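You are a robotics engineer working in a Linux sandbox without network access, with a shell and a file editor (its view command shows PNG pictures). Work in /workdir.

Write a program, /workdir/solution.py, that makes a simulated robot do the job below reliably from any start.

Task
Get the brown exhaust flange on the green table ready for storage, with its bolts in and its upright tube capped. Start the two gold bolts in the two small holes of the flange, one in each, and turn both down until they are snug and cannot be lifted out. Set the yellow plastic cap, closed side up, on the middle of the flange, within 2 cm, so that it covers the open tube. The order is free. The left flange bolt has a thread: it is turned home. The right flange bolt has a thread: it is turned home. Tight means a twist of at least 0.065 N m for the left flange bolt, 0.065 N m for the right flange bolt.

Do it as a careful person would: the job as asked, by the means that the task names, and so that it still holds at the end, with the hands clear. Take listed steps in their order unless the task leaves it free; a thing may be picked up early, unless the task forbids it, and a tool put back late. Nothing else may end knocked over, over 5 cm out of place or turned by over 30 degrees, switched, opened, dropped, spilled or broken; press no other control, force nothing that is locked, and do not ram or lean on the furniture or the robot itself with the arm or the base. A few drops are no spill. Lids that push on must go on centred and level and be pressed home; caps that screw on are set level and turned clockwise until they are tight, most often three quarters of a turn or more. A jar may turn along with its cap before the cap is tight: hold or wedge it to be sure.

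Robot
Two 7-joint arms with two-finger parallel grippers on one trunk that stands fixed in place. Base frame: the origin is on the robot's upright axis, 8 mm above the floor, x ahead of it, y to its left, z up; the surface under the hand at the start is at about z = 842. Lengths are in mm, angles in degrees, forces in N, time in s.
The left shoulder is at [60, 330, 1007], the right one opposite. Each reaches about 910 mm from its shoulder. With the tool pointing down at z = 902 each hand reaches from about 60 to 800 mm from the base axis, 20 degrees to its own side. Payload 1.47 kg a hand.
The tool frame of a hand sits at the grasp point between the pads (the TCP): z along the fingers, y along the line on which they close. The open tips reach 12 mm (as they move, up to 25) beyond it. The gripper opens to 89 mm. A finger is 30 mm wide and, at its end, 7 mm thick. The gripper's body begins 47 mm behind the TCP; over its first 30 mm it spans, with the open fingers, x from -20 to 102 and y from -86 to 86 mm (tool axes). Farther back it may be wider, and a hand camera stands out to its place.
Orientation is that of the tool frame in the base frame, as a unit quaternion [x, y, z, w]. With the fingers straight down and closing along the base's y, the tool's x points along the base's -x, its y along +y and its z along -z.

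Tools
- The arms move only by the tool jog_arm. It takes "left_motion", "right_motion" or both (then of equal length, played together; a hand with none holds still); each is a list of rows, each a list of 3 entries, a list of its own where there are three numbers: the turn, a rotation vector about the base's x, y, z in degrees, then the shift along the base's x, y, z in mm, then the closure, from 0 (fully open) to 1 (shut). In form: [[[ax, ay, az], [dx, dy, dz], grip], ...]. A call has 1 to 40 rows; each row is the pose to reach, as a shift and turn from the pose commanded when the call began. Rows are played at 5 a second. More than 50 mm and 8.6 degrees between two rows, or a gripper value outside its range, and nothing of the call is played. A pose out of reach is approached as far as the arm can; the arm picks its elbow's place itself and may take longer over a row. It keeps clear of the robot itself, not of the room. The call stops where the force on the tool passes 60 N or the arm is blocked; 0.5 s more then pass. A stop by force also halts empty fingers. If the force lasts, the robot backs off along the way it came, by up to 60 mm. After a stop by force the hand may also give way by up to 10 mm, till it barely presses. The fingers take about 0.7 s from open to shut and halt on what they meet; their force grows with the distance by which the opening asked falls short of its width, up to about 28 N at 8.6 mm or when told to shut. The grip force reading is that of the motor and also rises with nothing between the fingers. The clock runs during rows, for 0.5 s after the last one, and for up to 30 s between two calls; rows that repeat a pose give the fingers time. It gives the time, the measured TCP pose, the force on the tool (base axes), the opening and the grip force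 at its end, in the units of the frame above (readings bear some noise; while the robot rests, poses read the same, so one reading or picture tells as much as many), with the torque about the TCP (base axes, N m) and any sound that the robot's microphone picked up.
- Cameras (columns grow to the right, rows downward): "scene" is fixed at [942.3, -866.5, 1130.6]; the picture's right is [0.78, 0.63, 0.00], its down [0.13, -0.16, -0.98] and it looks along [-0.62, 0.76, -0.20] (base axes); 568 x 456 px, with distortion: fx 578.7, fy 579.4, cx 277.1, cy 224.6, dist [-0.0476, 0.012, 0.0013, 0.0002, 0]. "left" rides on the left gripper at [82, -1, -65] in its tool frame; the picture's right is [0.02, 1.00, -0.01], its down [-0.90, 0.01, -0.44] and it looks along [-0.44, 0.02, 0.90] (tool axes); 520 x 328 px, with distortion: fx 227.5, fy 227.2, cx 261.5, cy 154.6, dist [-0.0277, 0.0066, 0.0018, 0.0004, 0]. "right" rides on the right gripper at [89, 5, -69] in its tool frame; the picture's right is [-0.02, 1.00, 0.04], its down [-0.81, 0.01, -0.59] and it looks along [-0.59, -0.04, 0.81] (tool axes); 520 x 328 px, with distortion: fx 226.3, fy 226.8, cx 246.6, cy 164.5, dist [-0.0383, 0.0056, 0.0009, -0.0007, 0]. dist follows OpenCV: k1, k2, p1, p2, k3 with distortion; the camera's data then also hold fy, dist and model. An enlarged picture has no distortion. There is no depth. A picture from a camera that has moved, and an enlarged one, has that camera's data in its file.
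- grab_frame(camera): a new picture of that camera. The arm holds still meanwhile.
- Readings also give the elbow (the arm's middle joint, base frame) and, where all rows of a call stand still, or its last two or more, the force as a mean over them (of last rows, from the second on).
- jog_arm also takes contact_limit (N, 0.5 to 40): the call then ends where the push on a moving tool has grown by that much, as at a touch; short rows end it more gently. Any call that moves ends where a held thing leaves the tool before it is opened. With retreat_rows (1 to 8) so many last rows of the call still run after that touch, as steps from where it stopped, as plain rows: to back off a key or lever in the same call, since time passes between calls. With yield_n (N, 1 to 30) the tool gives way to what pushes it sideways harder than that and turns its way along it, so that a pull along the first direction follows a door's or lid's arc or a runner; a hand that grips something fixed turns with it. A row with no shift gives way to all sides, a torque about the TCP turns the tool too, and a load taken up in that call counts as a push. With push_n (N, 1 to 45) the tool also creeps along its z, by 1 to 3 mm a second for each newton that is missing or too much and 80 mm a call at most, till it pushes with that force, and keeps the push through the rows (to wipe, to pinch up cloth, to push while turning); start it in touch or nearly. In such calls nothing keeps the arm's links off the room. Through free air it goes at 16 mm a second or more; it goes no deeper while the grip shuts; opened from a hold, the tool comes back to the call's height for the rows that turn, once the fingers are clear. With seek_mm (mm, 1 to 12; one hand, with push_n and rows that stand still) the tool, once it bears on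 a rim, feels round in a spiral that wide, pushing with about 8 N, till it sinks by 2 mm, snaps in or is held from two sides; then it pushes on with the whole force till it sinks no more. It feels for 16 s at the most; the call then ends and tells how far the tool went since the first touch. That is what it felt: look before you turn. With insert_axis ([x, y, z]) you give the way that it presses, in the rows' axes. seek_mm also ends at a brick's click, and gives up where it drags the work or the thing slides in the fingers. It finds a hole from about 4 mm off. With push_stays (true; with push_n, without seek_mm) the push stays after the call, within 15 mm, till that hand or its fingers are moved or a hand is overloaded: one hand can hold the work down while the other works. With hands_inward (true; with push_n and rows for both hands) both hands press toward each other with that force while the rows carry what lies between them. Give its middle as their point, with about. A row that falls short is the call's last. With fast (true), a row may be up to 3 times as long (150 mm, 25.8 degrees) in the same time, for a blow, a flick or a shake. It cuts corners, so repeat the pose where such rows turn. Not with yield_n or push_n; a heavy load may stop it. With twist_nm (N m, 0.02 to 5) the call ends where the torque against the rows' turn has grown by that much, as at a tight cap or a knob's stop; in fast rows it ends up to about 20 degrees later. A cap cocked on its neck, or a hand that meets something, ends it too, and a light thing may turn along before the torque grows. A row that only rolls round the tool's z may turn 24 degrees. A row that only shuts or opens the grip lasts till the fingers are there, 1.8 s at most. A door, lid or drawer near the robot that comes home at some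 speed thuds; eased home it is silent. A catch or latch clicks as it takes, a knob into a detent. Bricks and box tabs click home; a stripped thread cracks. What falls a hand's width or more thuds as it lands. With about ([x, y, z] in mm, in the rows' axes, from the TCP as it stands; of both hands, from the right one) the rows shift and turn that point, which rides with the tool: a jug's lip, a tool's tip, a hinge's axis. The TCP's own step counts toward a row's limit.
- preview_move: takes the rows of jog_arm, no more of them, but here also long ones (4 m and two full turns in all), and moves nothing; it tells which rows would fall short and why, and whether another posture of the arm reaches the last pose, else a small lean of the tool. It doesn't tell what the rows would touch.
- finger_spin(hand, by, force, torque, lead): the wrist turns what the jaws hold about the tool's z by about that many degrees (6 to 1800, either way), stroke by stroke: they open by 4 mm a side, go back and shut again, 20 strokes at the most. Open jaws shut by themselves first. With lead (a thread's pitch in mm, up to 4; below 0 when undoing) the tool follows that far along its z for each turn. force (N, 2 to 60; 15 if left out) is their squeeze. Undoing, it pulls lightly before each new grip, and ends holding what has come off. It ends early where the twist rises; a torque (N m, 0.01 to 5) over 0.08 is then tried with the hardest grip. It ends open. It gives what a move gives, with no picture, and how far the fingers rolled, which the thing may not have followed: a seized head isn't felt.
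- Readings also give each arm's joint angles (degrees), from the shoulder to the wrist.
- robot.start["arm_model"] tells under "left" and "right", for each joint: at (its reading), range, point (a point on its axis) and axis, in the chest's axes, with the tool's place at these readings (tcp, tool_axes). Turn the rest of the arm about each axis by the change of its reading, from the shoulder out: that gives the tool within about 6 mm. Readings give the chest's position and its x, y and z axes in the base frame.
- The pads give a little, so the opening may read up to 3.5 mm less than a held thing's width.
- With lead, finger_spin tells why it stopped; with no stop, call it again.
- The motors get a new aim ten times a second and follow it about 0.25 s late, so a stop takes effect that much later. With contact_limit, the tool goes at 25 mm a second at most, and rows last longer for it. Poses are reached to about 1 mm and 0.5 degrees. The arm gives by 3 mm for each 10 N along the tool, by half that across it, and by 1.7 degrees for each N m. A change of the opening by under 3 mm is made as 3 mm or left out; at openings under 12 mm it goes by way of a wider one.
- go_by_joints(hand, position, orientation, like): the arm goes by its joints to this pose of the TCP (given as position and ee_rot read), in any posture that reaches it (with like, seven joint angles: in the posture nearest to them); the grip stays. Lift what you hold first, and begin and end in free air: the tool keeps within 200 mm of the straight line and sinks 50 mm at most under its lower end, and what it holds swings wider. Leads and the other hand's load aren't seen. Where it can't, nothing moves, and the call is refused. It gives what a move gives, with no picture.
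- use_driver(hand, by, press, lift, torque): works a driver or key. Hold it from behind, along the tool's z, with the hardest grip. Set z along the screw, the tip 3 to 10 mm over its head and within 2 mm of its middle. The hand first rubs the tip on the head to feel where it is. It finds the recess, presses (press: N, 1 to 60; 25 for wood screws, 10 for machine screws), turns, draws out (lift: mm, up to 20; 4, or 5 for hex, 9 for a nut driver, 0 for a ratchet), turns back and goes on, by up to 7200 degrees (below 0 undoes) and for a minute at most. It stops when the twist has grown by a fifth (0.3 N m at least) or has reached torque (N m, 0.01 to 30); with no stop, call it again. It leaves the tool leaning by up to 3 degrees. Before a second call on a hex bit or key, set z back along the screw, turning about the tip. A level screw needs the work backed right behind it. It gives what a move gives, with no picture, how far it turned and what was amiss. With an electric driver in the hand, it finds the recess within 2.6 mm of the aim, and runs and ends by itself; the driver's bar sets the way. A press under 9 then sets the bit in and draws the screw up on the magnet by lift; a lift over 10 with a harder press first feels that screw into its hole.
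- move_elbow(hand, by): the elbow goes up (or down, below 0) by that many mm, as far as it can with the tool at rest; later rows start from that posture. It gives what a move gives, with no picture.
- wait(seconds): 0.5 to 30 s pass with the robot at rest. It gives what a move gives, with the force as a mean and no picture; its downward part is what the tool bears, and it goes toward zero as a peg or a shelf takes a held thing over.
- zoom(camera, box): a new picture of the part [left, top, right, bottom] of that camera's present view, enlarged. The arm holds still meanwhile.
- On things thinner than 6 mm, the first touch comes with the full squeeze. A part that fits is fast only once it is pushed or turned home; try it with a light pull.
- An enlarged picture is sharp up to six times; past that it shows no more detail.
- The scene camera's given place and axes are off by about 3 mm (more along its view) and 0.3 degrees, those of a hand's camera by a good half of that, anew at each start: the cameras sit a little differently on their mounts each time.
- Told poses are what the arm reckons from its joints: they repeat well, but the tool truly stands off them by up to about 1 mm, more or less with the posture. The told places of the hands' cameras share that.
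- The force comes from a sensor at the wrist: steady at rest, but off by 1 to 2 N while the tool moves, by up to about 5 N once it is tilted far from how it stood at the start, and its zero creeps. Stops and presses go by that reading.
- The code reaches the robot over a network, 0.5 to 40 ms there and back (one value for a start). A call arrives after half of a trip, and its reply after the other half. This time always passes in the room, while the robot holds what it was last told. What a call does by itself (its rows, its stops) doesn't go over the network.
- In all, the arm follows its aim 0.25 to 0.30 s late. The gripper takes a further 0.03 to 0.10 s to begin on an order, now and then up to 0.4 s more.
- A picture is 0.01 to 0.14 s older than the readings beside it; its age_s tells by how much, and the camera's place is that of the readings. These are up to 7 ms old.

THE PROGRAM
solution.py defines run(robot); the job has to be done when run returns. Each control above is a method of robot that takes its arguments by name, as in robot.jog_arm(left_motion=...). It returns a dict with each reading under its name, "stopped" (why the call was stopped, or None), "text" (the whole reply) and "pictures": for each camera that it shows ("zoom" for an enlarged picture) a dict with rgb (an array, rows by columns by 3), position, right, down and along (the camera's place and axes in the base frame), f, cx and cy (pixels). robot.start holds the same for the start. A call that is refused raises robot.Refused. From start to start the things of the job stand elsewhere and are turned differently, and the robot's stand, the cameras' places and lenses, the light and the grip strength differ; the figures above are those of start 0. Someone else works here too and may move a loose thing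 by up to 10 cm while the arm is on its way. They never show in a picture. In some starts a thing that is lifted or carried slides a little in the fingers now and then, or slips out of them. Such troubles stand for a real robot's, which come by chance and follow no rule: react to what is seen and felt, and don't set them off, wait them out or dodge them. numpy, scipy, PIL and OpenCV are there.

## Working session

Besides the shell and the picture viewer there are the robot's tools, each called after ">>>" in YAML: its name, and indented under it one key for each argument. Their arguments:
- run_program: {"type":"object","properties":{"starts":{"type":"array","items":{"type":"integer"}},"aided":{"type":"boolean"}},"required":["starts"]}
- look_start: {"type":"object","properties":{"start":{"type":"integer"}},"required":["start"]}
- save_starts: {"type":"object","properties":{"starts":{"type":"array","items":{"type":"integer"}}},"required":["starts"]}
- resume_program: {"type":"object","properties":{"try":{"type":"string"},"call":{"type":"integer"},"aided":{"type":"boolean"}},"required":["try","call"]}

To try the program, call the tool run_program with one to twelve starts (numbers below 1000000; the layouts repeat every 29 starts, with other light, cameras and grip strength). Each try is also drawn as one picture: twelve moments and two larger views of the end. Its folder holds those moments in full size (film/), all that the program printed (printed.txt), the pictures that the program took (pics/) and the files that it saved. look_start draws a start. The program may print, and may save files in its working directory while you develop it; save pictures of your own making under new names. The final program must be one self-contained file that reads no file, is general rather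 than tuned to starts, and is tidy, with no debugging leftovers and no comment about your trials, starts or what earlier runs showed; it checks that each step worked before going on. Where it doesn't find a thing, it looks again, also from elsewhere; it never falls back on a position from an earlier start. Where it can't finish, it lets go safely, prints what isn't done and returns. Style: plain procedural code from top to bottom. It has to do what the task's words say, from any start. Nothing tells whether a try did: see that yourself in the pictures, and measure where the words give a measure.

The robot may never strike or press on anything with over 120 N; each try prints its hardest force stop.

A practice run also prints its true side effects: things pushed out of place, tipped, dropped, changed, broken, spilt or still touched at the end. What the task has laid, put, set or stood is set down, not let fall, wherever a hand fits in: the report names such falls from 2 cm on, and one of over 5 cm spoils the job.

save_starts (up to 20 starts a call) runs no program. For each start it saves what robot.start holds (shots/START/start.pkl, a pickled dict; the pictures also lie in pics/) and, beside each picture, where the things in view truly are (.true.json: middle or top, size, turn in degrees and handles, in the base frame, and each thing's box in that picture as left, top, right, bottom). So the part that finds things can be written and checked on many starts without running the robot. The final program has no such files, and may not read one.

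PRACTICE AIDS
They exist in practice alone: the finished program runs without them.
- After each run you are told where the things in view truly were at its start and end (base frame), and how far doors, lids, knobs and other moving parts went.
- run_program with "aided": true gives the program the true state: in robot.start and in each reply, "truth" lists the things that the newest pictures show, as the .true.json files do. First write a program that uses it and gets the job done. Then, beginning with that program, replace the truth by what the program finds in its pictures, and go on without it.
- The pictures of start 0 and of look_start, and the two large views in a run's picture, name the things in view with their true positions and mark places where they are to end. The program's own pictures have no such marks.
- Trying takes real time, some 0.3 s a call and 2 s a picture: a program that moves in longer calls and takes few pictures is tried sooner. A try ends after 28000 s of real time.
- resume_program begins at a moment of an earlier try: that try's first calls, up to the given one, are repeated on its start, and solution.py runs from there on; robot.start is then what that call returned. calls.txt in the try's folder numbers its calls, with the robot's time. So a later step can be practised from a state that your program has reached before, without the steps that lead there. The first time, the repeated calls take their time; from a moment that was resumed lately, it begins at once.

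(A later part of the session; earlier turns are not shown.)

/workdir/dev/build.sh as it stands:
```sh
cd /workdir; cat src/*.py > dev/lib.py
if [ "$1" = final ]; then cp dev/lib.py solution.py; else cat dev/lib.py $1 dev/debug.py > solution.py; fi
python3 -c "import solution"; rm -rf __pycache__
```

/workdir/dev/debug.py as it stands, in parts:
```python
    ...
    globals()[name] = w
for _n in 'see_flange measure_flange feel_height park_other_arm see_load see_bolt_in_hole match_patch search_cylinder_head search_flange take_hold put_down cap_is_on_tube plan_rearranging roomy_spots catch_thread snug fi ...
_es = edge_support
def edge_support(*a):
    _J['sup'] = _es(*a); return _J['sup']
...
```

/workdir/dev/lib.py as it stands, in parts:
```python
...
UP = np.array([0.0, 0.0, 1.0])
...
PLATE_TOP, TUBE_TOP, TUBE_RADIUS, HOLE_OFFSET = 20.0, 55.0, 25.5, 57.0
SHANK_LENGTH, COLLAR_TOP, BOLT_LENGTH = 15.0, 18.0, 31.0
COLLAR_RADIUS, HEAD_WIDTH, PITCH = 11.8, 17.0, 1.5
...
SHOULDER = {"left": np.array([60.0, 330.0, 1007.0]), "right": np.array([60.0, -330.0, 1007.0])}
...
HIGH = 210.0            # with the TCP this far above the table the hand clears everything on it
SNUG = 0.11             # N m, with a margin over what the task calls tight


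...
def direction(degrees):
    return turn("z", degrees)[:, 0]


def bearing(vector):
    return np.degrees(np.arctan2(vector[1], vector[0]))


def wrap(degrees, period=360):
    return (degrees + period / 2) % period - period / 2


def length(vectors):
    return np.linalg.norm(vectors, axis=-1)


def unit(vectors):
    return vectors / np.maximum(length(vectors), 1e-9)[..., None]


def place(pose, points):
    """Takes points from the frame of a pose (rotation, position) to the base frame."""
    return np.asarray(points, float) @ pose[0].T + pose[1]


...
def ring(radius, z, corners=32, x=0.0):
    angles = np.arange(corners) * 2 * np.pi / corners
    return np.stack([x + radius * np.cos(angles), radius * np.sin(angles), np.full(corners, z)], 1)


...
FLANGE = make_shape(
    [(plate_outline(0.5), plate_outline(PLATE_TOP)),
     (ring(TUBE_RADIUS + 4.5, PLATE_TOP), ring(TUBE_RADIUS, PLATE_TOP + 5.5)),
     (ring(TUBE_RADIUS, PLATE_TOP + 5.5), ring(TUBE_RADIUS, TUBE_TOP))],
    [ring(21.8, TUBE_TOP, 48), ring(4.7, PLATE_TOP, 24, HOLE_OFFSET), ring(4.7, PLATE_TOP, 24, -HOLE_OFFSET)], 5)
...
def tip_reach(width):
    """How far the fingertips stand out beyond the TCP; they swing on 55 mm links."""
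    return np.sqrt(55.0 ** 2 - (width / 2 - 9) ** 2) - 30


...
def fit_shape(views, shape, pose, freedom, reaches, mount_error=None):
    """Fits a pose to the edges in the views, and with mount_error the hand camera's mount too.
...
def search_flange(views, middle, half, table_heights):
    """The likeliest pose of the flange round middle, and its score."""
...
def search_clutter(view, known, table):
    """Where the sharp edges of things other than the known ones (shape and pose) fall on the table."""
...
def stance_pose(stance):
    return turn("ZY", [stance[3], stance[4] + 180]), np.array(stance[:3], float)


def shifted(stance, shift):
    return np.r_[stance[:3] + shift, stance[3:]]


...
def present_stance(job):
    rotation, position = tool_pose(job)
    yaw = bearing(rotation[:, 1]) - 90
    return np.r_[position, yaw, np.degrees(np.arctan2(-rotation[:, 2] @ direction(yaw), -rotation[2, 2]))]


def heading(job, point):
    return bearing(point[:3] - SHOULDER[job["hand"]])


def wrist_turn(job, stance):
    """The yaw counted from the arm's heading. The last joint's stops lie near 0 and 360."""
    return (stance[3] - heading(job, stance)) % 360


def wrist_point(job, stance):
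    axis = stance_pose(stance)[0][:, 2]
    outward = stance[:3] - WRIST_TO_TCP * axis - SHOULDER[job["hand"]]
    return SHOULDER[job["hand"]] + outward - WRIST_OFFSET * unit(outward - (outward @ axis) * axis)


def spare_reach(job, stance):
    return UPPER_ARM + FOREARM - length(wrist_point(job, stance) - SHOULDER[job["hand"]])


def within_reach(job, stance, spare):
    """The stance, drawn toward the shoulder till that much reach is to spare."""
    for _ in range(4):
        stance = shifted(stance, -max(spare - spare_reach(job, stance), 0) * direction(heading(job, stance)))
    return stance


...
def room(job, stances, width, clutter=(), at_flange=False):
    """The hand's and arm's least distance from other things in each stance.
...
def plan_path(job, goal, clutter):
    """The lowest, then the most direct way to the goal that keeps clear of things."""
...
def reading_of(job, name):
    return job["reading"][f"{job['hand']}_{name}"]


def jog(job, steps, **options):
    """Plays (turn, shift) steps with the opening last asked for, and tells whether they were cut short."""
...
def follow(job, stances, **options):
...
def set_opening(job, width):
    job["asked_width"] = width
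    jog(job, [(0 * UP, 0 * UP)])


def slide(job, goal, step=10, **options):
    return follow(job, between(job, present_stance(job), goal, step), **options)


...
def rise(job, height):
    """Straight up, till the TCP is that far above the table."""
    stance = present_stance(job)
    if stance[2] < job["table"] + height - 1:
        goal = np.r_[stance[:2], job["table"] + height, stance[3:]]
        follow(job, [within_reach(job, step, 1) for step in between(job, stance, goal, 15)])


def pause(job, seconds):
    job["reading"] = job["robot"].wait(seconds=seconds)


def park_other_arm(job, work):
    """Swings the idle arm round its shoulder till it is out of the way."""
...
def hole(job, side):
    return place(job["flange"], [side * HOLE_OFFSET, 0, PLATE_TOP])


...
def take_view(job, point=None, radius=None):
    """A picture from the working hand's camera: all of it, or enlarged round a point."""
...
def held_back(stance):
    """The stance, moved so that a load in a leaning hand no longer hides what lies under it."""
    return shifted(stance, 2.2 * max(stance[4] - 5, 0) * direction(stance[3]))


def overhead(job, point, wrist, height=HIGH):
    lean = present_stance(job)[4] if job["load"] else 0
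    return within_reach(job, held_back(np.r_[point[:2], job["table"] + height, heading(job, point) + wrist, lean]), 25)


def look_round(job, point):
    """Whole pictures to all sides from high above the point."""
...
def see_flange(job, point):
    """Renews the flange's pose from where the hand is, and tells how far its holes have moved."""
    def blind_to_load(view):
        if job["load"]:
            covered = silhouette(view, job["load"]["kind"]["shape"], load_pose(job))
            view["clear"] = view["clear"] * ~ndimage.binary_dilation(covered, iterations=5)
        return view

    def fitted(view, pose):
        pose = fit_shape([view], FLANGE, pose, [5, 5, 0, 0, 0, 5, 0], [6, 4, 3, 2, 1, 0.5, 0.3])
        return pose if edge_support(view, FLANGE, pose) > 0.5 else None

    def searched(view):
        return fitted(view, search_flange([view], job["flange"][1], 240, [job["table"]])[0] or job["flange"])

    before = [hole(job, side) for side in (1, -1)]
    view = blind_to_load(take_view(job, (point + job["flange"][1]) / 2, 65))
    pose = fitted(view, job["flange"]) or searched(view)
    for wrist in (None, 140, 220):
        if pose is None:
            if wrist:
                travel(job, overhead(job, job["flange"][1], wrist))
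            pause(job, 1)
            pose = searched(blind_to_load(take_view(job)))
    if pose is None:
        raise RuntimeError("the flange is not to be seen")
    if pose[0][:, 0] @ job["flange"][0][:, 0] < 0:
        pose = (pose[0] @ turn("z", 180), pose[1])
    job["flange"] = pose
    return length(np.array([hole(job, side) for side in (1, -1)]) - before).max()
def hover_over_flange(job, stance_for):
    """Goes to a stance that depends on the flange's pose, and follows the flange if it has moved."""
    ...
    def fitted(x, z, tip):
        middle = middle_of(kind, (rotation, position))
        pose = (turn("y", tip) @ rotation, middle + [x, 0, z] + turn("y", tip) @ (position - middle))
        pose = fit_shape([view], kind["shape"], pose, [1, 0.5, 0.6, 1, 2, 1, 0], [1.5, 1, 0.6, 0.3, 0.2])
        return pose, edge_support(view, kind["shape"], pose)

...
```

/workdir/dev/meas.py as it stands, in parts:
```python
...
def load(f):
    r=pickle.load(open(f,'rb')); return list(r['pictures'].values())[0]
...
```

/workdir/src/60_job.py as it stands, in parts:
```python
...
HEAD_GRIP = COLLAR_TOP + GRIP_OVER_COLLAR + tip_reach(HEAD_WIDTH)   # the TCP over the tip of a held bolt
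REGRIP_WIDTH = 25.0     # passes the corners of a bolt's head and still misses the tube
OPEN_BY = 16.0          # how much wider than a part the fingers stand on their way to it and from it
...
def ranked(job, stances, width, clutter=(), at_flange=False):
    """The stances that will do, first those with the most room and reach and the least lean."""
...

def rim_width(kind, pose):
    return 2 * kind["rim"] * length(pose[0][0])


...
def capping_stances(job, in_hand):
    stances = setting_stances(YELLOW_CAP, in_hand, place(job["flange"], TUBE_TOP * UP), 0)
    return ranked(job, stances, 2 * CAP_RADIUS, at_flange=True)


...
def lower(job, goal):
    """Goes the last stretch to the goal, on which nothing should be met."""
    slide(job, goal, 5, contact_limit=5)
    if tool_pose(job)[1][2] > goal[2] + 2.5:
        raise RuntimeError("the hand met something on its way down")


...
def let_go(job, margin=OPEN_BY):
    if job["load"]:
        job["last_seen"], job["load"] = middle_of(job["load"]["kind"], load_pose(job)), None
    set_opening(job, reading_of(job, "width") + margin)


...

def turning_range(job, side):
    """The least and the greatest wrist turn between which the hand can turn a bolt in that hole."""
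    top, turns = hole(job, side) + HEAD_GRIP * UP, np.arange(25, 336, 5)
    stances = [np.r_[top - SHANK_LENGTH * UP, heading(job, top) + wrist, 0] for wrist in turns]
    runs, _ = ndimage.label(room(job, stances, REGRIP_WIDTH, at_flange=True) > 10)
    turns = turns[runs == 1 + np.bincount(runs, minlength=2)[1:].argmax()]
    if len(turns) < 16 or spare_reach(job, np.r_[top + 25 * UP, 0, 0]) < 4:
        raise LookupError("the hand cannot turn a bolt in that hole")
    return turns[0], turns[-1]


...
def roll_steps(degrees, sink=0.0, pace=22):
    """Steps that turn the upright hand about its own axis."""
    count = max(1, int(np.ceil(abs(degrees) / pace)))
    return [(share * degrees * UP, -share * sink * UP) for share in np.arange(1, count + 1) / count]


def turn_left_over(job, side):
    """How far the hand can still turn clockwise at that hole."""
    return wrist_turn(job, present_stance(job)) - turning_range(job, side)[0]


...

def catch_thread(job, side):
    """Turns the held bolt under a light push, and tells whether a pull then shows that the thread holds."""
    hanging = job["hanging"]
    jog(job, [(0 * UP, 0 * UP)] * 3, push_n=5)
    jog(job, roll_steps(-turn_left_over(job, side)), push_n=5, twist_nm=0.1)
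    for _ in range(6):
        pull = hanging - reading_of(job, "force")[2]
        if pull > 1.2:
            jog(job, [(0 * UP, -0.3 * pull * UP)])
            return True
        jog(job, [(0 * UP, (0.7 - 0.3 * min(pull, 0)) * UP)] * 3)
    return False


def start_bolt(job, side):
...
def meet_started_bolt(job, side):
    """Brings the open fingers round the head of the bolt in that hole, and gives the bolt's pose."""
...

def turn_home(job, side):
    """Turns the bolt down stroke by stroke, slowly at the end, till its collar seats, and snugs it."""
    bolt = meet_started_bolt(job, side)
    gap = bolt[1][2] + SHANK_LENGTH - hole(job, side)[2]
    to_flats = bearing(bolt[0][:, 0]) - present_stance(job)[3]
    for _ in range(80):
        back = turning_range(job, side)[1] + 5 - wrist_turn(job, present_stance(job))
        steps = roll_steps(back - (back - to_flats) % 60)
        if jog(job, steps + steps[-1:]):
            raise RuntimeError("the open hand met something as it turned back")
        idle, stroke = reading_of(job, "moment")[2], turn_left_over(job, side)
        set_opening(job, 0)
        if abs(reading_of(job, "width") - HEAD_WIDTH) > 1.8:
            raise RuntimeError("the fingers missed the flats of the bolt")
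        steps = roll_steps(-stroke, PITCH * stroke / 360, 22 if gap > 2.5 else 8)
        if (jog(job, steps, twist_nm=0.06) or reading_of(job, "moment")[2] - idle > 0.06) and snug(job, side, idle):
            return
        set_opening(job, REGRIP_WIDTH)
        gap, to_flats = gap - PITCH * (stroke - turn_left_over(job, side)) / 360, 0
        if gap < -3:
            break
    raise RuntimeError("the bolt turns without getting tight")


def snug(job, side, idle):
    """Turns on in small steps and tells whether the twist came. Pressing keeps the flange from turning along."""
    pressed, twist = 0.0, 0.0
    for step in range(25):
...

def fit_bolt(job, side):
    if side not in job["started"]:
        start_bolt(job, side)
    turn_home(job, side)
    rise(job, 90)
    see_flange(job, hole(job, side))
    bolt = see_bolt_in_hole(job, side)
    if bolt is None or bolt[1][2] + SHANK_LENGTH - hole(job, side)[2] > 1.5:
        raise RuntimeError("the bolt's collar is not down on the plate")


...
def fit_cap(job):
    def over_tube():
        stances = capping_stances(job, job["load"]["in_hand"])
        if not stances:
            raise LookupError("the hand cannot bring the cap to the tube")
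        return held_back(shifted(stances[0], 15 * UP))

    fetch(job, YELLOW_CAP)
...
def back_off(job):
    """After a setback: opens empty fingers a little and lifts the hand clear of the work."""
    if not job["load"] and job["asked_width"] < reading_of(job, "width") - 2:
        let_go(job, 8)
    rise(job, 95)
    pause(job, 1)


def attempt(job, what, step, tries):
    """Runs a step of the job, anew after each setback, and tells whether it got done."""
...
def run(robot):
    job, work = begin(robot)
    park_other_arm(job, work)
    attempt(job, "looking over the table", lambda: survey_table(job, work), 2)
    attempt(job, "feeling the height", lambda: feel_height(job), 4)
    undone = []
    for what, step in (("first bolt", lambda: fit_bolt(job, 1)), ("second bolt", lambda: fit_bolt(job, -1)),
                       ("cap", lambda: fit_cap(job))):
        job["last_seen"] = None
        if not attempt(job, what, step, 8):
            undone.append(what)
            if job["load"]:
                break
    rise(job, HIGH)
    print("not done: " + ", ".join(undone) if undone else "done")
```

>>> run_program:
  starts: [1,7]
  aided: true

```text
start 1: the program ran to its end; ended at 85 s after 19 calls; force stops 0; side effects: none; picture: runs/012_start1/film.png
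truly, at the start (base frame, mm): exhaust flange middle [641.0, -59.0, 881.0], turned 22.0 degrees; reservoir cap middle [606.0, -434.0, 862.0], turned -115.0 degrees; fourth spark plug middle [508.0, -351.0, 991.0], turned 46.0 degrees; third spark plug middle [444.0, -417.0, 991.0], turned 46.0 degrees; second spark plug middle [380.0, -483.0, 991.0], turned 46.0 degrees; cylinder head middle [384.0, -422.0, 916.0], turned 46.0 degrees; left flange bolt middle [509.0, -165.0, 869.0], turned -41.0 degrees; first spark plug middle [316.0, -549.0, 991.0], turned 46.0 degrees; right flange bolt middle [683.0, -225.0, 869.0], turned -41.0 degrees; bucket tappet middle [528.0, -622.0, 869.0], turned 90.0 degrees; bolt dish middle [687.0, -517.0, 863.0], turned 58.0 degrees; m-ten bolt middle [753.0, -413.0, 872.0], turned 22.0 degrees; feeler gauge middle [744.0, 1.0, 859.0], turned -28.0 degrees; bucket tappet middle [533.0, -671.0, 869.0], turned 93.0 degrees; m-ten bolt middle [804.0, -374.0, 872.0], turned 20.0 degrees
truly, at the end (base frame, mm): exhaust flange middle [641.0, -59.0, 881.0], turned 22.0 degrees; reservoir cap middle [606.0, -434.0, 862.0], turned -115.0 degrees; fourth spark plug middle [508.0, -351.0, 991.0], turned 46.0 degrees; left flange bolt middle [509.0, -165.0, 869.0], turned -41.0 degrees; right flange bolt middle [683.0, -225.0, 869.0], turned -41.0 degrees; third spark plug middle [444.0, -417.0, 991.0], turned 46.0 degrees; feeler gauge middle [744.0, 1.0, 859.0], turned -28.0 degrees; connecting rod middle [868.0, -223.0, 865.0], turned 51.0 degrees; cylinder head middle [384.0, -422.0, 916.0], turned 46.0 degrees; m-ten bolt middle [753.0, -413.0, 872.0], turned 22.0 degrees; second spark plug middle [380.0, -483.0, 991.0], turned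 46.0 degrees; m-ten bolt middle [804.0, -374.0, 872.0], turned 20.0 degrees
start r 368 hd 4 w 356 l 0 [80, -44, -51, 116, -32, 95, -144] sw -49
canon r 368 hd 4 w 356 l 0 [19, -18, -11, 102, -4, 96, -172] sw -6
 r 590 hd 8 w 30 l 0 [14, 37, -15, 34, 10, 110, 147] sw 13
 r 590 hd 8 w 330 l 0 [0, 39, 24, 32, -16, 111, -145] sw -23
['right hand out of reach, approached as far as the arm can: row 14 (row 14: the arm is stretched; short by 8.0 mm and 4.0 degrees)']
 r 596 hd 28 w 205 l 0 [25, 41, 8, 26, -6, 112, -23] sw -13
 r 379 hd 8 w 30 l 0 [18, -17, -7, 104, -2, 93, 152] sw -3
 r 450 hd 33 w 329 l 0 [54, -3, -20, 90, -1, 93, -148] sw -2
 r 451 hd -7 w 100 l 0 [21, -3, -26, 90, -1, 93, 81] sw -2
 r 598 hd 9 w 180 l 1 [0, 46, 41, 20, -33, 117, 7] sw 179
 r 699 hd 8 w 180 l 45 [-37, 21, 54, 89, -31, 35, 19] sw -22
 r 501 hd 9 w 180 l 60 [-23, -32, 33, 139, 59, 13, -45] sw 18
 r 499 hd 8 w 90 l 60 [-97, -79, 66, 89, 23, 87, 60] sw 101
 r 500 hd 8 w 270 l 60 [-9, 15, -9, 85, 57, 108, -112] sw 4
 r 450 hd 8 w 183 l -32 [8, 42, 5, 24, -4, 146, -2] sw -25
 r 500 hd 8 w 90 l -35 [1, 10, -11, 81, 36, 100, 75] sw 4
 r 550 hd 18 w 180 l 0 [16, 20, 3, 61, -1, 99, 1] sw -1

start 7: the program ran to its end; ended at 72 s after 17 calls; force stops 0; side effects: none; picture: runs/012_start7/film.png
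truly, at the start (base frame, mm): exhaust flange middle [573.0, 123.0, 876.0], turned 78.0 degrees; reservoir cap middle [768.0, -1.0, 856.0], turned 176.0 degrees; fourth spark plug middle [610.0, -159.0, 985.0], turned 90.0 degrees; third spark plug middle [610.0, -251.0, 985.0], turned 90.0 degrees; left flange bolt middle [513.0, -24.0, 864.0], turned -5.0 degrees; cylinder head middle [570.0, -297.0, 911.0], turned 90.0 degrees; second spark plug middle [610.0, -343.0, 985.0], turned 90.0 degrees; feeler gauge middle [628.0, 242.0, 854.0], turned 165.0 degrees
truly, at the end (base frame, mm): exhaust flange middle [573.0, 123.0, 876.0], turned 78.0 degrees; reservoir cap middle [768.0, -1.0, 856.0], turned 176.0 degrees; feeler gauge middle [628.0, 242.0, 854.0], turned 165.0 degrees; first spark plug middle [610.0, -435.0, 985.0], turned 90.0 degrees; second spark plug middle [610.0, -343.0, 985.0], turned 90.0 degrees; connecting rod middle [766.0, 224.0, 859.0], turned 98.0 degrees; right flange bolt middle [689.0, 31.0, 864.0], turned -5.0 degrees; third spark plug middle [610.0, -251.0, 985.0], turned 90.0 degrees; bearing shell middle [563.0, 418.0, 857.0], turned 105.0 degrees; left flange bolt middle [513.0, -24.0, 864.0], turned -5.0 degrees; cylinder head middle [570.0, -297.0, 911.0], turned 90.0 degrees; fourth spark plug middle [610.0, -159.0, 985.0], turned 90.0 degrees
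start r 346 hd -30 w 30 l 0 [56, -24, -18, 105, -7, 97, -142] sw 13
canon r 345 hd -30 w 30 l 0 [33, -22, -2, 105, -1, 97, -149] sw 1
 r 591 hd -24 w 30 l 0 [26, 37, -5, 33, 3, 110, -151] sw -6
 r 590 hd -24 w 330 l 0 [39, 40, -43, 34, 29, 112, 141] sw -41
['left hand out of reach, approached as far as the arm can: row 15 (row 15: the arm is stretched; short by 8.0 mm and 4.0 degrees)']
 r 596 hd -4 w 204 l 0 [10, 43, -22, 24, 16, 114, 20] sw -42
 r 380 hd -24 w 30 l 0 [41, -18, -14, 104, -4, 93, -146] sw 6
 r 450 hd 1 w 330 l 0 [1, -3, -2, 90, 0, 93, 150] sw 0
 r 450 hd -39 w 100 l 0 [30, -3, 9, 90, 0, 93, -80] sw -1
 r 598 hd -24 w 180 l 0 [18, 45, 27, 21, -21, 115, 5] sw 169
 r 702 hd -24 w 180 l 45 [-2, 16, 30, 89, -15, 33, 9] sw 10
 r 500 hd -24 w 180 l 60 [10, -29, 17, 143, 35, 6, -27] sw -8
 r 500 hd -24 w 90 l 60 [41, 22, -55, 84, 68, 118, -117] sw -21
 r 501 hd -24 w 270 l 60 [-78, -70, 72, 89, 13, 84, 67] sw -88
 r 449 hd -24 w 182 l -32 [-149, -41, 154, 27, 15, 145, -5] sw -41
 r 500 hd -24 w 90 l -35 [-111, -11, 147, 81, -28, 97, -80] sw -6
 r 550 hd -14 w 180 l 0 [-136, -26, 132, 60, 19, 102, -11] sw -27
```

```bash
cd /workdir/dev && cat > t_r.py <<'EOF'
from lib import *
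import json,glob
rows=[]
for s in range(40):
    T={}
    for f in glob.glob(f'/workdir/shots/{s}/pics/*.true.json'):
        t=json.load(open(f)); t=t if isinstance(t,list) else t['things']
        T.update({x['name']:x for x in t})
    F=T['exhaust flange']; z=F['foot_top_z'][0]; c=np.r_[F['centre'][:2],z]
    sp={h:min(spare_reach({'hand':h},np.r_[c+sd*57*direction(F['yaw'])+66*UP,0,0]) for sd in(1,-1)) for h in SHOULDER}
    rows.append((s%29,s,c.astype(int),int(F['yaw']),{h[0]:round(v) for h,v in sp.items()}))
for r in sorted(rows,key=lambda r:r[:2]): print(*r[1:])
EOF
python3 t_r.py
```

```text
0 [ 533 -207  842] -64 {'l': -61, 'r': 197}
29 [ 533 -207  842] -64 {'l': -61, 'r': 197}
1 [641 -59 854] 22 {'l': -27, 'r': 7}
30 [641 -59 854] 22 {'l': -27, 'r': 7}
2 [ 600 -226  842] -116 {'l': -86, 'r': 118}
31 [ 600 -226  842] -116 {'l': -86, 'r': 118}
3 [ 622 -197  843] 163 {'l': -112, 'r': 78}
32 [ 622 -197  843] 163 {'l': -112, 'r': 78}
4 [ 391 -445  841] -154 {'l': -136, 'r': 300}
33 [ 391 -445  841] -154 {'l': -136, 'r': 300}
5 [ 702 -109  849] -36 {'l': -125, 'r': -7}
34 [ 702 -109  849] -36 {'l': -125, 'r': -7}
6 [ 662 -122  850] -116 {'l': -58, 'r': 27}
35 [ 662 -122  850] -116 {'l': -58, 'r': 27}
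7 [573 123 848] 78 {'l': 136, 'r': -24}
36 [573 123 848] 78 {'l': 136, 'r': -24}
8 [516 138 845] -19 {'l': 150, 'r': 27}
37 [516 138 845] -19 {'l': 150, 'r': 27}
9 [ 691 -181  847] 56 {'l': -109, 'r': 15}
38 [ 691 -181  847] 56 {'l': -109, 'r': 15}
10 [ 615 -214  844] -1 {'l': -109, 'r': 82}
39 [ 615 -214  844] -1 {'l': -109, 'r': 82}
11 [576 -65 850] 22 {'l': 25, 'r': 67}
12 [ 597 -259  849] 51 {'l': -99, 'r': 118}
13 [584 -99 856] -169 {'l': -10, 'r': 73}
14 [ 579 -212  846] 73 {'l': -71, 'r': 139}
15 [ 630 -124  852] -145 {'l': -40, 'r': 43}
16 [563 256 845] 178 {'l': 137, 'r': -99}
17 [648 -84 849] -35 {'l': -68, 'r': 36}
18 [ 632 -148  846] 125 {'l': -91, 'r': 85}
19 [ 531 -162  846] -74 {'l': -24, 'r': 192}
20 [ 549 -116  853] 75 {'l': 15, 'r': 129}
21 [110 697 853] 147 {'l': 290, 'r': -346}
22 [680 -98 855] 164 {'l': -100, 'r': -4}
23 [ 650 -116  840] -42 {'l': -86, 'r': 51}
24 [ 657 -112  855] -65 {'l': -86, 'r': 60}
25 [ 290 -604  855] 85 {'l': -305, 'r': 287}
26 [ 562 -190  848] -136 {'l': -18, 'r': 130}
27 [613 160 854] -10 {'l': 67, 'r': -69}
28 [481 387 841] 39 {'l': 224, 'r': -173}
```

```bash
cd /workdir && cat > dev/ed.py <<'EOF'
import re,glob
def sub(old, new):
    hits=[p for p in sorted(glob.glob('/workdir/src/*.py')) if old in open(p).read()]
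    assert len(hits)==1 and open(hits[0]).read().count(old)==1,(old,hits)
    s=open(hits[0]).read(); open(hits[0],'w').write(s.replace(old,new))
def fn(name, new):
    """replace a whole top-level function"""
    pat=re.compile(r'^def '+name+r'\(.*?(?=^\S|\Z)(?<=\n)',re.S|re.M)
    for p in sorted(glob.glob('/workdir/src/*.py')):
        s=open(p).read(); m=re.search(r'^def '+name+r'\(',s,re.M)
        if m:
            e=re.search(r'^[^\s]',s[m.end():].split('\n',1)[1],re.M)
            end=len(s) if not e else m.end()+len(s[m.end():].split('\n',1)[0])+1+e.start()
            tail='\n\n\n' if (e or not p.endswith('60_job.py')) else '\n'
            open(p,'w').write(s[:m.start()]+(new.strip('\n')+tail if new.strip() else '')+s[end:]); return
    raise KeyError(name)
EOF
cd dev && python3 - <<'EOF'
from ed import *
fn('travel','''
def raise_elbow(job):
    """Lifts an elbow that has sagged to one side, where it could meet things on the table."""
    shoulder = SHOULDER[job["hand"]]
    line, elbow = unit(wrist_point(job, present_stance(job)) - shoulder), reading_of(job, "elbow") - shoulder
    spoke = elbow - (elbow @ line) * line
    sag = length(spoke) * length(line[:2]) - spoke[2]
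    if sag > 20:
        job["reading"] = job["robot"].move_elbow(hand=job["hand"], by=float(sag))


def square_up_arm(job):
    """High over the table, brings all joints to the posture from which the arm reaches out best."""
    rise(job, HIGH + 100)
    stance, angles = present_stance(job), reading_of(job, "joint angles")
    sense = job["robot"].start["arm_model"][job["hand"]]["axis"][0][2]
    wrist = np.clip(180 - sense * angles[6], 30, 330)
    rotation, position = stance_pose(within_reach(job, np.r_[stance[:3], heading(job, stance) + wrist, stance[4]], 30))
    like = [sense * heading(job, stance), 0, 0, angles[3], 0, 90, sense * (180 - wrist)]
    job["reading"] = job["robot"].go_by_joints(hand=job["hand"], position=position.tolist(), like=[float(a) for a in like],
                                               orientation=Rotation.from_matrix(rotation).as_quat().tolist())


def travel(job, goal, clutter=()):
    way = plan_path(job, goal, clutter)
    leans = max(abs(stance[4]) for stance in way) > 10
    for stretch in np.array_split(way, np.ceil(len(way) / (5 if leans else 14))):
        stopped = follow(job, stretch)
        miss = present_stance(job) - stretch[-1]
        if stopped or length(miss[:3]) > 8 or abs(wrap(miss[3:])).max() > 5:
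            raise RuntimeError(f"the hand fell short of its goal ({job['reading']['stopped'] or 'out of reach'})")
        job["hanging"] = reading_of(job, "force")[2]
        raise_elbow(job)
''')
sub('''    def fitted(view, pose):
        pose = fit_shape([view], FLANGE, pose, [5, 5, 0, 0, 0, 5, 0], [6, 4, 3, 2, 1, 0.5, 0.3])
        return pose if edge_support(view, FLANGE, pose) > 0.5 else None

    def searched(view):
        return fitted(view, search_flange([view], job["flange"][1], 240, [job["table"]])[0] or job["flange"])

    before = [hole(job, side) for side in (1, -1)]
    view = blind_to_load(take_view(job, (point + job["flange"][1]) / 2, 65))
    pose = fitted(view, job["flange"]) or searched(view)
    for wrist in (None, 140, 220):
        if pose is None:
            if wrist:
                travel(job, overhead(job, job["flange"][1], wrist))
            pause(job, 1)
            pose = searched(blind_to_load(take_view(job)))
    if pose is None:
        raise RuntimeError("the flange is not to be seen")
''','''    def fitted(view, pose):
        pose = fit_shape([view], FLANGE, pose, [5, 5, 0, 0, 0, 5, 0], [6, 4, 3, 2, 1, 0.5, 0.3])
        return pose, edge_support(view, FLANGE, pose)

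    def best_fit(view):
        fits = [fitted(view, job["flange"])]
        if fits[0][1] < 0.7:
            fits.append(fitted(view, search_flange([view], job["flange"][1], 180, [job["table"]])[0] or job["flange"]))
        return max(fits, key=lambda fit: fit[1])

    before = [hole(job, side) for side in (1, -1)]
    pose, support = best_fit(blind_to_load(take_view(job, (point + job["flange"][1]) / 2, 65)))
    for wrist in (None, 140, 220):
        if support < 0.6:
            if wrist:
                travel(job, overhead(job, job["flange"][1], wrist))
            pause(job, 1)
            pose, support = best_fit(blind_to_load(take_view(job)))
    if support < 0.6:
        raise RuntimeError("the flange is not to be seen")
''')
fn('turning_range','''
def free_turns(job, mouth):
    """The longest run of wrist turns, 5 degrees apart, in which the hand has room over a hole at that point."""
    turns = np.arange(25, 336, 5)
    stances = [np.r_[mouth + (HEAD_GRIP - SHANK_LENGTH) * UP, heading(job, mouth) + wrist, 0] for wrist in turns]
    runs, _ = ndimage.label(room(job, stances, REGRIP_WIDTH, at_flange=True) > 10)
    return turns[runs == 1 + np.bincount(runs, minlength=2)[1:].argmax()]


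def can_work_at(job, mouth, margin):
    return (spare_reach(job, np.r_[mouth + (HEAD_GRIP + 23) * UP, 0, 0]) > 2 + margin
            and len(free_turns(job, mouth)) > 15 + margin)


def turning_range(job, side):
    """The least and the greatest wrist turn between which the hand can turn a bolt in that hole."""
    if not can_work_at(job, hole(job, side), 0):
        raise RuntimeError("the hand has no room to turn a bolt in that hole")
    return free_turns(job, hole(job, side))[[0, -1]]


def make_room_to_work(job, sides):
    """If the hand cannot turn a bolt in these holes, slides the flange a little by its tube."""
    if all(can_work_at(job, hole(job, side), 3) for side in sides):
        return
    views = look_round(job, job["flange"][1])
    see_flange(job, job["flange"][1])
    clutter = cKDTree(np.vstack([search_clutter(view, [(FLANGE, job["flange"])], job["table"]) for view in views])[:, :2])
    outline = place(job["flange"], FLANGE["points"])

    def space(shift):
        return min(clutter.query((outline + share * shift)[:, :2])[0].min() for share in (0.6, 1))

    for distance in range(8, FLANGE_SLACK + 1, 4):
        shifts = [shift for shift in ring(distance, 0, 24)
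                  if all(can_work_at(job, hole(job, side) + shift, 10) for side in sides) and space(shift) > 2]
        if shifts:
            break
    else:
        raise LookupError("the flange lies where the hand cannot turn the bolts")

    def over_tube():
        top = place(job["flange"], (TUBE_TOP + 10 + tip_reach(2 * TUBE_RADIUS)) * UP)
        stances = [np.r_[top, bearing(job["flange"][0][:, 0]) + yaw, 0] for yaw in (0, 30, 150, 180, 210, 330)]
        return best_of(ranked(job, stances, 2 * TUBE_RADIUS, at_flange=True), "the flange's tube")

    job["asked_width"] = 2 * TUBE_RADIUS + OPEN_BY
    grip = shifted(hover_over_flange(job, over_tube), -30 * UP)
    lower(job, grip)
    set_opening(job, 2 * TUBE_RADIUS - 10)
    slide(job, shifted(grip, max(shifts, key=space)), 4, contact_limit=10)
    let_go(job)
    rise(job, 110)
    see_flange(job, job["flange"][1])
''')
fn('turn_home','''
def turn_home(job, side):
    """Turns the bolt down stroke by stroke till its collar seats, and snugs it."""
    bolt = meet_started_bolt(job, side)
    gap = bolt[1][2] + SHANK_LENGTH - hole(job, side)[2]
    to_flats = bearing(bolt[0][:, 0]) - present_stance(job)[3]
    least, most = turning_range(job, side)
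    for _ in range(80):
        back = most + 5 - wrist_turn(job, present_stance(job))
        steps = roll_steps(back - (back - to_flats) % 60)
        if jog(job, steps + steps[-1:]):
            raise RuntimeError("the open hand met something as it turned back")
        idle, first = reading_of(job, "moment")[2], wrist_turn(job, present_stance(job))
        set_opening(job, 0)
        if abs(reading_of(job, "width") - HEAD_WIDTH) > 1.8:
            raise RuntimeError("the fingers missed the flats of the bolt")
        if gap > 1.3 + PITCH * (first - least) / 360:
            if jog(job, roll_steps(least - first, PITCH * (first - least) / 360), twist_nm=0.045):
                gap = min(gap, 1)
        elif final_stroke(job, least, idle):
            return
        set_opening(job, REGRIP_WIDTH)
        gap, to_flats = gap - PITCH * (first - wrist_turn(job, present_stance(job))) / 360, 0
        if gap < -3:
            break
    raise RuntimeError("the bolt turns without getting tight")
''')
fn('snug','''
def final_stroke(job, least, idle):
    """Turns slowly, and in small steps once the collar rubs. Tells whether the bolt got snug.

    The hand presses down meanwhile, or the light flange would turn along.
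    """
    still, twists = [(0 * UP, 0 * UP)] * 5, [0.0]
    jog(job, still, push_n=10)
    rubs = jog(job, roll_steps(least - wrist_turn(job, present_stance(job)), pace=8), push_n=10, twist_nm=0.04)
    if rubs or reading_of(job, "moment")[2] - idle > 0.035:
        jog(job, still, push_n=25)
        while len(twists) < 10 and max(twists) < FIRM and wrist_turn(job, present_stance(job)) > least - 10:
            jog(job, [(-1.2 * UP, 0 * UP)] + [(-2.4 * UP, 0 * UP)] * 2)
            twists.append(reading_of(job, "moment")[2] - idle)
    ease_off(job)
    set_opening(job, REGRIP_WIDTH)
    return max(twists) >= FIRM or (len(twists) == 10 and min(twists[-3:]) > SNUG)
''')
fn('turn_left_over','''
def ease_off(job):
    """Lets go of a push or a pull along the upright."""
    for _ in range(4):
        excess = reading_of(job, "force")[2] - job["hanging"]
        if abs(excess) > 2:
            jog(job, [(0 * UP, GIVE * excess * UP)] * 2)
''')
fn('catch_thread','''
def catch_thread(job, side):
    """Turns the held bolt under a light push, and tells whether a pull then shows that the thread holds."""
    stroke = wrist_turn(job, present_stance(job)) - turning_range(job, side)[0]
    jog(job, [(0 * UP, 0 * UP)] * 3, push_n=5)
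    jog(job, roll_steps(-stroke), push_n=5, twist_nm=0.06)
    for _ in range(6):
        push = reading_of(job, "force")[2] - job["hanging"]
        if push < -1.2:
            ease_off(job)
            return True
        jog(job, [(0 * UP, (0.7 + GIVE * max(push, 0)) * UP)] * 3)
    return False
''')
sub('''def rim_width(kind, pose):''','''def best_of(stances, what):
    if not stances:
        raise LookupError(f"the hand cannot get to {what}")
    return stances[0]


def rim_width(kind, pose):''')
sub('''        stances = capping_stances(job, job["load"]["in_hand"])
        if not stances:
            raise LookupError("the hand cannot bring the cap to the tube")
        return held_back(shifted(stances[0], 15 * UP))
''','''        return held_back(shifted(best_of(capping_stances(job, job["load"]["in_hand"]), "the tube"), 15 * UP))
''')
sub('''SNUG = 0.11             # N m, with a margin over what the task calls tight
''','''GIVE = 0.3              # mm that the arm yields for each newton along the tool
SNUG, FIRM = 0.09, 0.14  # N m: safely over what the task calls tight, and the thread's very end
FLANGE_SLACK = 32       # the flange may be slid this far and still count as in its place
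''')
sub('''def fit_bolt(job, side):
''','''def fit_bolt(job, side):
    if not job["load"]:
        make_room_to_work(job, {1, -1} - job["started"] | {side})
''')
sub('''    park_other_arm(job, work)
''','''    park_other_arm(job, work)
    square_up_arm(job)
''')
sub('''    rise(job, 95)
    pause(job, 1)
''','''    rise(job, 95)
    if abs(np.array(reading_of(job, "joint angles"))[[0, 2, 4]]).max() > 150:
        square_up_arm(job)
    pause(job, 1)
''')
s=open('debug.py').read().replace(' snug ',' final_stroke make_room_to_work '); open('debug.py','w').write(s)
EOF
cd .. && sh dev/build.sh
```

```text
(no output)
```

>>> run_program:
  starts: [1,2,4,5,6,8]
  aided: true

```text
start 1: the program ran to its end; ended at 543 s after 322 calls; force stops 0; side effects: none; picture: runs/013_start1/film.png
truly, at the start (base frame, mm): exhaust flange middle [641.0, -59.0, 881.0], turned 22.0 degrees; reservoir cap middle [606.0, -434.0, 862.0], turned -115.0 degrees; fourth spark plug middle [508.0, -351.0, 991.0], turned 46.0 degrees; third spark plug middle [444.0, -417.0, 991.0], turned 46.0 degrees; second spark plug middle [380.0, -483.0, 991.0], turned 46.0 degrees; cylinder head middle [384.0, -422.0, 916.0], turned 46.0 degrees; left flange bolt middle [509.0, -165.0, 869.0], turned -41.0 degrees; first spark plug middle [316.0, -549.0, 991.0], turned 46.0 degrees; right flange bolt middle [683.0, -225.0, 869.0], turned -41.0 degrees; bucket tappet middle [528.0, -622.0, 869.0], turned 90.0 degrees; bolt dish middle [687.0, -517.0, 863.0], turned 58.0 degrees; m-ten bolt middle [753.0, -413.0, 872.0], turned 22.0 degrees; feeler gauge middle [744.0, 1.0, 859.0], turned -28.0 degrees; bucket tappet middle [533.0, -671.0, 869.0], turned 93.0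 degrees; m-ten bolt middle [804.0, -374.0, 872.0], turned 20.0 degrees
truly, at the end (base frame, mm): exhaust flange middle [640.0, -65.0, 881.0], turned 20.0 degrees; reservoir cap middle [641.0, -65.0, 917.0], turned -57.0 degrees; right flange bolt middle [586.0, -85.0, 875.0], turned 120.0 degrees; left flange bolt middle [693.0, -46.0, 875.0], turned 56.0 degrees; feeler gauge middle [744.0, 1.0, 859.0], turned -28.0 degrees; fourth spark plug middle [508.0, -351.0, 991.0], turned 46.0 degrees; bearing shell middle [824.0, 97.0, 863.0], turned -132.0 degrees; connecting rod middle [868.0, -223.0, 865.0], turned 51.0 degrees; third spark plug middle [444.0, -417.0, 991.0], turned 46.0 degrees; m-ten bolt middle [804.0, -374.0, 872.0], turned 20.0 degrees; m-ten bolt middle [753.0, -413.0, 872.0], turned 22.0 degrees; cylinder head middle [384.0, -422.0, 916.0], turned 46.0 degrees; m-ten bolt middle [825.0, -420.0, 872.0], turned 89.0 degrees
first bolt: the bolt turns without getting tight
cap: the cap slipped out of the fingers
cap: the cap is no longer where it was
done

start 2: the program ran to its end; ended at 491 s after 295 calls; force stops 0; side effects: none; picture: runs/013_start2/film.png
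truly, at the start (base frame, mm): exhaust flange middle [600.0, -226.0, 869.0], turned -116.0 degrees; reservoir cap middle [645.0, -461.0, 850.0], turned -75.0 degrees; fourth spark plug middle [528.0, -512.0, 979.0], turned 38.0 degrees; third spark plug middle [455.0, -568.0, 979.0], turned 38.0 degrees; second spark plug middle [382.0, -624.0, 979.0], turned 38.0 degrees; cylinder head middle [394.0, -564.0, 904.0], turned 38.0 degrees; first spark plug middle [309.0, -680.0, 979.0], turned 38.0 degrees; left flange bolt middle [457.0, -286.0, 857.0], turned -45.0 degrees; right flange bolt middle [627.0, -357.0, 857.0], turned -45.0 degrees; bolt dish middle [603.0, -642.0, 851.0], turned 33.0 degrees; m-ten bolt middle [688.0, -543.0, 860.0], turned 49.0 degrees; m-ten bolt middle [728.0, -516.0, 860.0], turned 49.0 degrees; m-ten bolt middle [732.0, -598.0, 860.0], turned 69.0 degrees; m-ten bolt middle [763.0, -546.0, 860.0], turned 17.0 degrees; bucket tappet middle [536.0, -835.0, 857.0], turned 54.0 degrees
truly, at the end (base frame, mm): exhaust flange middle [606.0, -225.0, 869.0], turned -120.0 degrees; reservoir cap middle [607.0, -225.0, 905.0], turned -16.0 degrees; right flange bolt middle [635.0, -175.0, 863.0], turned 106.0 degrees; left flange bolt middle [578.0, -274.0, 863.0], turned 100.0 degrees; feeler gauge middle [692.0, -141.0, 847.0], turned 77.0 degrees; fourth spark plug middle [528.0, -512.0, 979.0], turned 38.0 degrees; connecting rod middle [831.0, -344.0, 853.0], turned 62.0 degrees; bearing shell middle [732.0, 10.0, 851.0], turned 42.0 degrees; m-ten bolt middle [728.0, -516.0, 860.0], turned 49.0 degrees; m-ten bolt middle [688.0, -543.0, 860.0], turned 49.0 degrees; third spark plug middle [455.0, -568.0, 979.0], turned 38.0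 degrees; m-ten bolt middle [763.0, -546.0, 860.0], turned 17.0 degrees; cylinder head middle [394.0, -564.0, 904.0], turned 38.0 degrees; m-ten bolt middle [732.0, -598.0, 860.0], turned 69.0 degrees
first bolt: the bolt turns without getting tight
cap: the cap is no longer where it was
done

start 4: the program ran to its end; ended at 576 s after 361 calls; force stops 0; side effects: none; picture: runs/013_start4/film.png
truly, at the start (base frame, mm): exhaust flange middle [391.0, -445.0, 868.0], turned -154.0 degrees; reservoir cap middle [261.0, -747.0, 849.0], turned -80.0 degrees; fourth spark plug middle [189.0, -576.0, 978.0], turned 22.0 degrees; left flange bolt middle [266.0, -459.0, 856.0], turned -85.0 degrees; right flange bolt middle [352.0, -621.0, 856.0], turned -85.0 degrees; third spark plug middle [104.0, -610.0, 978.0], turned 22.0 degrees; feeler gauge middle [621.0, -587.0, 846.0], turned 74.0 degrees; connecting rod middle [544.0, -694.0, 852.0], turned -24.0 degrees; cylinder head middle [46.0, -590.0, 903.0], turned 22.0 degrees; bearing shell middle [665.0, -398.0, 851.0], turned 48.0 degrees; second spark plug middle [18.0, -645.0, 978.0], turned 22.0 degrees; m-ten bolt middle [338.0, -809.0, 859.0], turned -51.0 degrees; m-ten bolt middle [283.0, -807.0, 859.0], turned -25.0 degrees
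truly, at the end (base frame, mm): exhaust flange middle [391.0, -443.0, 868.0], turned -158.0 degrees; reservoir cap middle [391.0, -443.0, 904.0], turned 9.0 degrees; right flange bolt middle [338.0, -464.0, 862.0], turned 69.0 degrees; left flange bolt middle [444.0, -422.0, 862.0], turned 18.0 degrees; fourth spark plug middle [189.0, -576.0, 978.0], turned 22.0 degrees; feeler gauge middle [621.0, -587.0, 846.0], turned 74.0 degrees; bearing shell middle [665.0, -398.0, 851.0], turned 48.0 degrees; third spark plug middle [104.0, -610.0, 978.0], turned 22.0 degrees; connecting rod middle [544.0, -694.0, 852.0], turned -24.0 degrees; cylinder head middle [46.0, -590.0, 903.0], turned 22.0 degrees; m-ten bolt middle [338.0, -809.0, 859.0], turned -51.0 degrees; m-ten bolt middle [283.0, -807.0, 859.0], turned -25.0 degrees; second spark plug middle [18.0, -645.0, 978.0], turned 22.0 degrees
second bolt: the bolt turns without getting tight
done

start 5: the program ran to its end; ended at 351 s after 208 calls; force stops 0; side effects: flange bolt is still touched; picture: runs/013_start5/film.png
truly, at the start (base frame, mm): exhaust flange middle [702.0, -109.0, 876.0], turned -36.0 degrees; reservoir cap middle [613.0, -186.0, 857.0], turned -23.0 degrees; third spark plug middle [529.0, -459.0, 986.0], turned 23.0 degrees; second spark plug middle [445.0, -495.0, 986.0], turned 23.0 degrees; cylinder head middle [471.0, -440.0, 911.0], turned 23.0 degrees; fourth spark plug middle [614.0, -423.0, 986.0], turned 23.0 degrees; left flange bolt middle [543.0, -205.0, 864.0], turned -43.0 degrees; first spark plug middle [360.0, -532.0, 986.0], turned 23.0 degrees; right flange bolt middle [716.0, -269.0, 864.0], turned -43.0 degrees; bearing shell middle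 [767.0, 47.0, 858.0], turned 45.0 degrees
truly, at the end (base frame, mm): exhaust flange middle [687.0, -110.0, 876.0], turned -33.0 degrees; reservoir cap middle [600.0, -235.0, 857.0], turned -24.0 degrees; left flange bolt middle [686.0, -156.0, 1027.0], turned -129.0 degrees; right flange bolt middle [640.0, -79.0, 870.0], turned 125.0 degrees; feeler gauge middle [859.0, -77.0, 854.0], turned 98.0 degrees; connecting rod middle [850.0, -269.0, 860.0], turned 93.0 degrees; fourth spark plug middle [614.0, -423.0, 986.0], turned 23.0 degrees; bearing shell middle [767.0, 47.0, 858.0], turned 45.0 degrees; third spark plug middle [529.0, -459.0, 986.0], turned 23.0 degrees; m-ten bolt middle [820.0, -434.0, 867.0], turned 71.0 degrees; m-ten bolt middle [796.0, -472.0, 867.0], turned 14.0 degrees; cylinder head middle [471.0, -440.0, 911.0], turned 23.0 degrees; spanner middle [983.0, -347.0, 852.0], turned -115.0 degrees; m-ten bolt middle [871.0, -465.0, 867.0], turned 75.0 degrees; second spark plug middle [445.0, -495.0, 986.0], turned 23.0 degrees; m-ten bolt middle [839.0, -504.0, 867.0], turned 99.0 degrees
second bolt: the thread did not catch
second bolt: the bolt slipped out of the fingers
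second bolt: the hand fell short of its goal (stopped in row 1 (right hand): the held thing left the tool; the commanded pose is now the measured one)
second bolt: the hand has no room to turn a bolt in that hole
second bolt: the hand has no room to turn a bolt in that hole
second bolt: the hand has no room to turn a bolt in that hole
second bolt: the hand has no room to turn a bolt in that hole
second bolt: the hand has no room to turn a bolt in that hole
not done: second bolt

start 6: the program ran to its end; ended at 505 s after 303 calls; force stops 0; side effects: none; picture: runs/013_start6/film.png
truly, at the start (base frame, mm): exhaust flange middle [662.0, -122.0, 877.0], turned -116.0 degrees; reservoir cap middle [689.0, -421.0, 858.0], turned 36.0 degrees; third spark plug middle [448.0, -495.0, 987.0], turned 34.0 degrees; fourth spark plug middle [524.0, -443.0, 987.0], turned 34.0 degrees; second spark plug middle [372.0, -547.0, 987.0], turned 34.0 degrees; cylinder head middle [387.0, -488.0, 912.0], turned 34.0 degrees; left flange bolt middle [507.0, -225.0, 865.0], turned -45.0 degrees; first spark plug middle [296.0, -599.0, 987.0], turned 34.0 degrees; bearing shell middle [762.0, 28.0, 859.0], turned 49.0 degrees
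truly, at the end (base frame, mm): exhaust flange middle [661.0, -121.0, 877.0], turned -119.0 degrees; reservoir cap middle [661.0, -122.0, 913.0], turned 67.0 degrees; left flange bolt middle [688.0, -71.0, 871.0], turned 55.0 degrees; right flange bolt middle [634.0, -172.0, 871.0], turned 110.0 degrees; bearing shell middle [762.0, 28.0, 859.0], turned 49.0 degrees; feeler gauge middle [839.0, -66.0, 855.0], turned 154.0 degrees; connecting rod middle [803.0, -264.0, 861.0], turned 32.0 degrees; fourth spark plug middle [524.0, -443.0, 987.0], turned 34.0 degrees; m-ten bolt middle [777.0, -455.0, 868.0], turned 101.0 degrees; m-ten bolt middle [751.0, -499.0, 868.0], turned 45.0 degrees; third spark plug middle [448.0, -495.0, 987.0], turned 34.0 degrees
first bolt: the bolt turns without getting tight
done

start 8: the program ran to its end; ended at 467 s after 304 calls; force stops 0; side effects: none; picture: runs/013_start8/film.png
truly, at the start (base frame, mm): exhaust flange middle [516.0, 138.0, 873.0], turned -19.0 degrees; reservoir cap middle [765.0, 27.0, 853.0], turned 59.0 degrees; left flange bolt middle [522.0, 32.0, 861.0], turned 3.0 degrees; fourth spark plug middle [696.0, -95.0, 982.0], turned 76.0 degrees; third spark plug middle [674.0, -184.0, 982.0], turned 76.0 degrees; cylinder head middle [624.0, -219.0, 908.0], turned 76.0 degrees; bearing shell middle [484.0, 414.0, 855.0], turned 96.0 degrees; second spark plug middle [652.0, -273.0, 982.0], turned 76.0 degrees; feeler gauge middle [569.0, 298.0, 851.0], turned 148.0 degrees; first spark plug middle [630.0, -363.0, 982.0], turned 76.0 degrees; right flange bolt middle [688.0, 111.0, 861.0], turned 3.0 degrees
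truly, at the end (base frame, mm): exhaust flange middle [518.0, 135.0, 873.0], turned -21.0 degrees; reservoir cap middle [517.0, 135.0, 908.0], turned 100.0 degrees; right flange bolt middle [464.0, 155.0, 866.0], turned 129.0 degrees; feeler gauge middle [569.0, 298.0, 851.0], turned 148.0 degrees; fourth spark plug middle [696.0, -95.0, 982.0], turned 76.0 degrees; first spark plug middle [630.0, -363.0, 982.0], turned 76.0 degrees; bearing shell middle [484.0, 414.0, 855.0], turned 96.0 degrees; second spark plug middle [652.0, -273.0, 982.0], turned 76.0 degrees; connecting rod middle [757.0, 308.0, 856.0], turned 119.0 degrees; third spark plug middle [674.0, -184.0, 982.0], turned 76.0 degrees; cylinder head middle [624.0, -219.0, 908.0], turned 76.0 degrees; m-ten bolt middle [884.0, 84.0, 863.0], turned 39.0 degrees; m-ten bolt middle [889.0, 30.0, 863.0], turned 118.0 degrees
first bolt: the bolt slipped out of the fingers
first bolt: the bolt turns without getting tight
second bolt: no loose bolt was found
not done: second bolt
```

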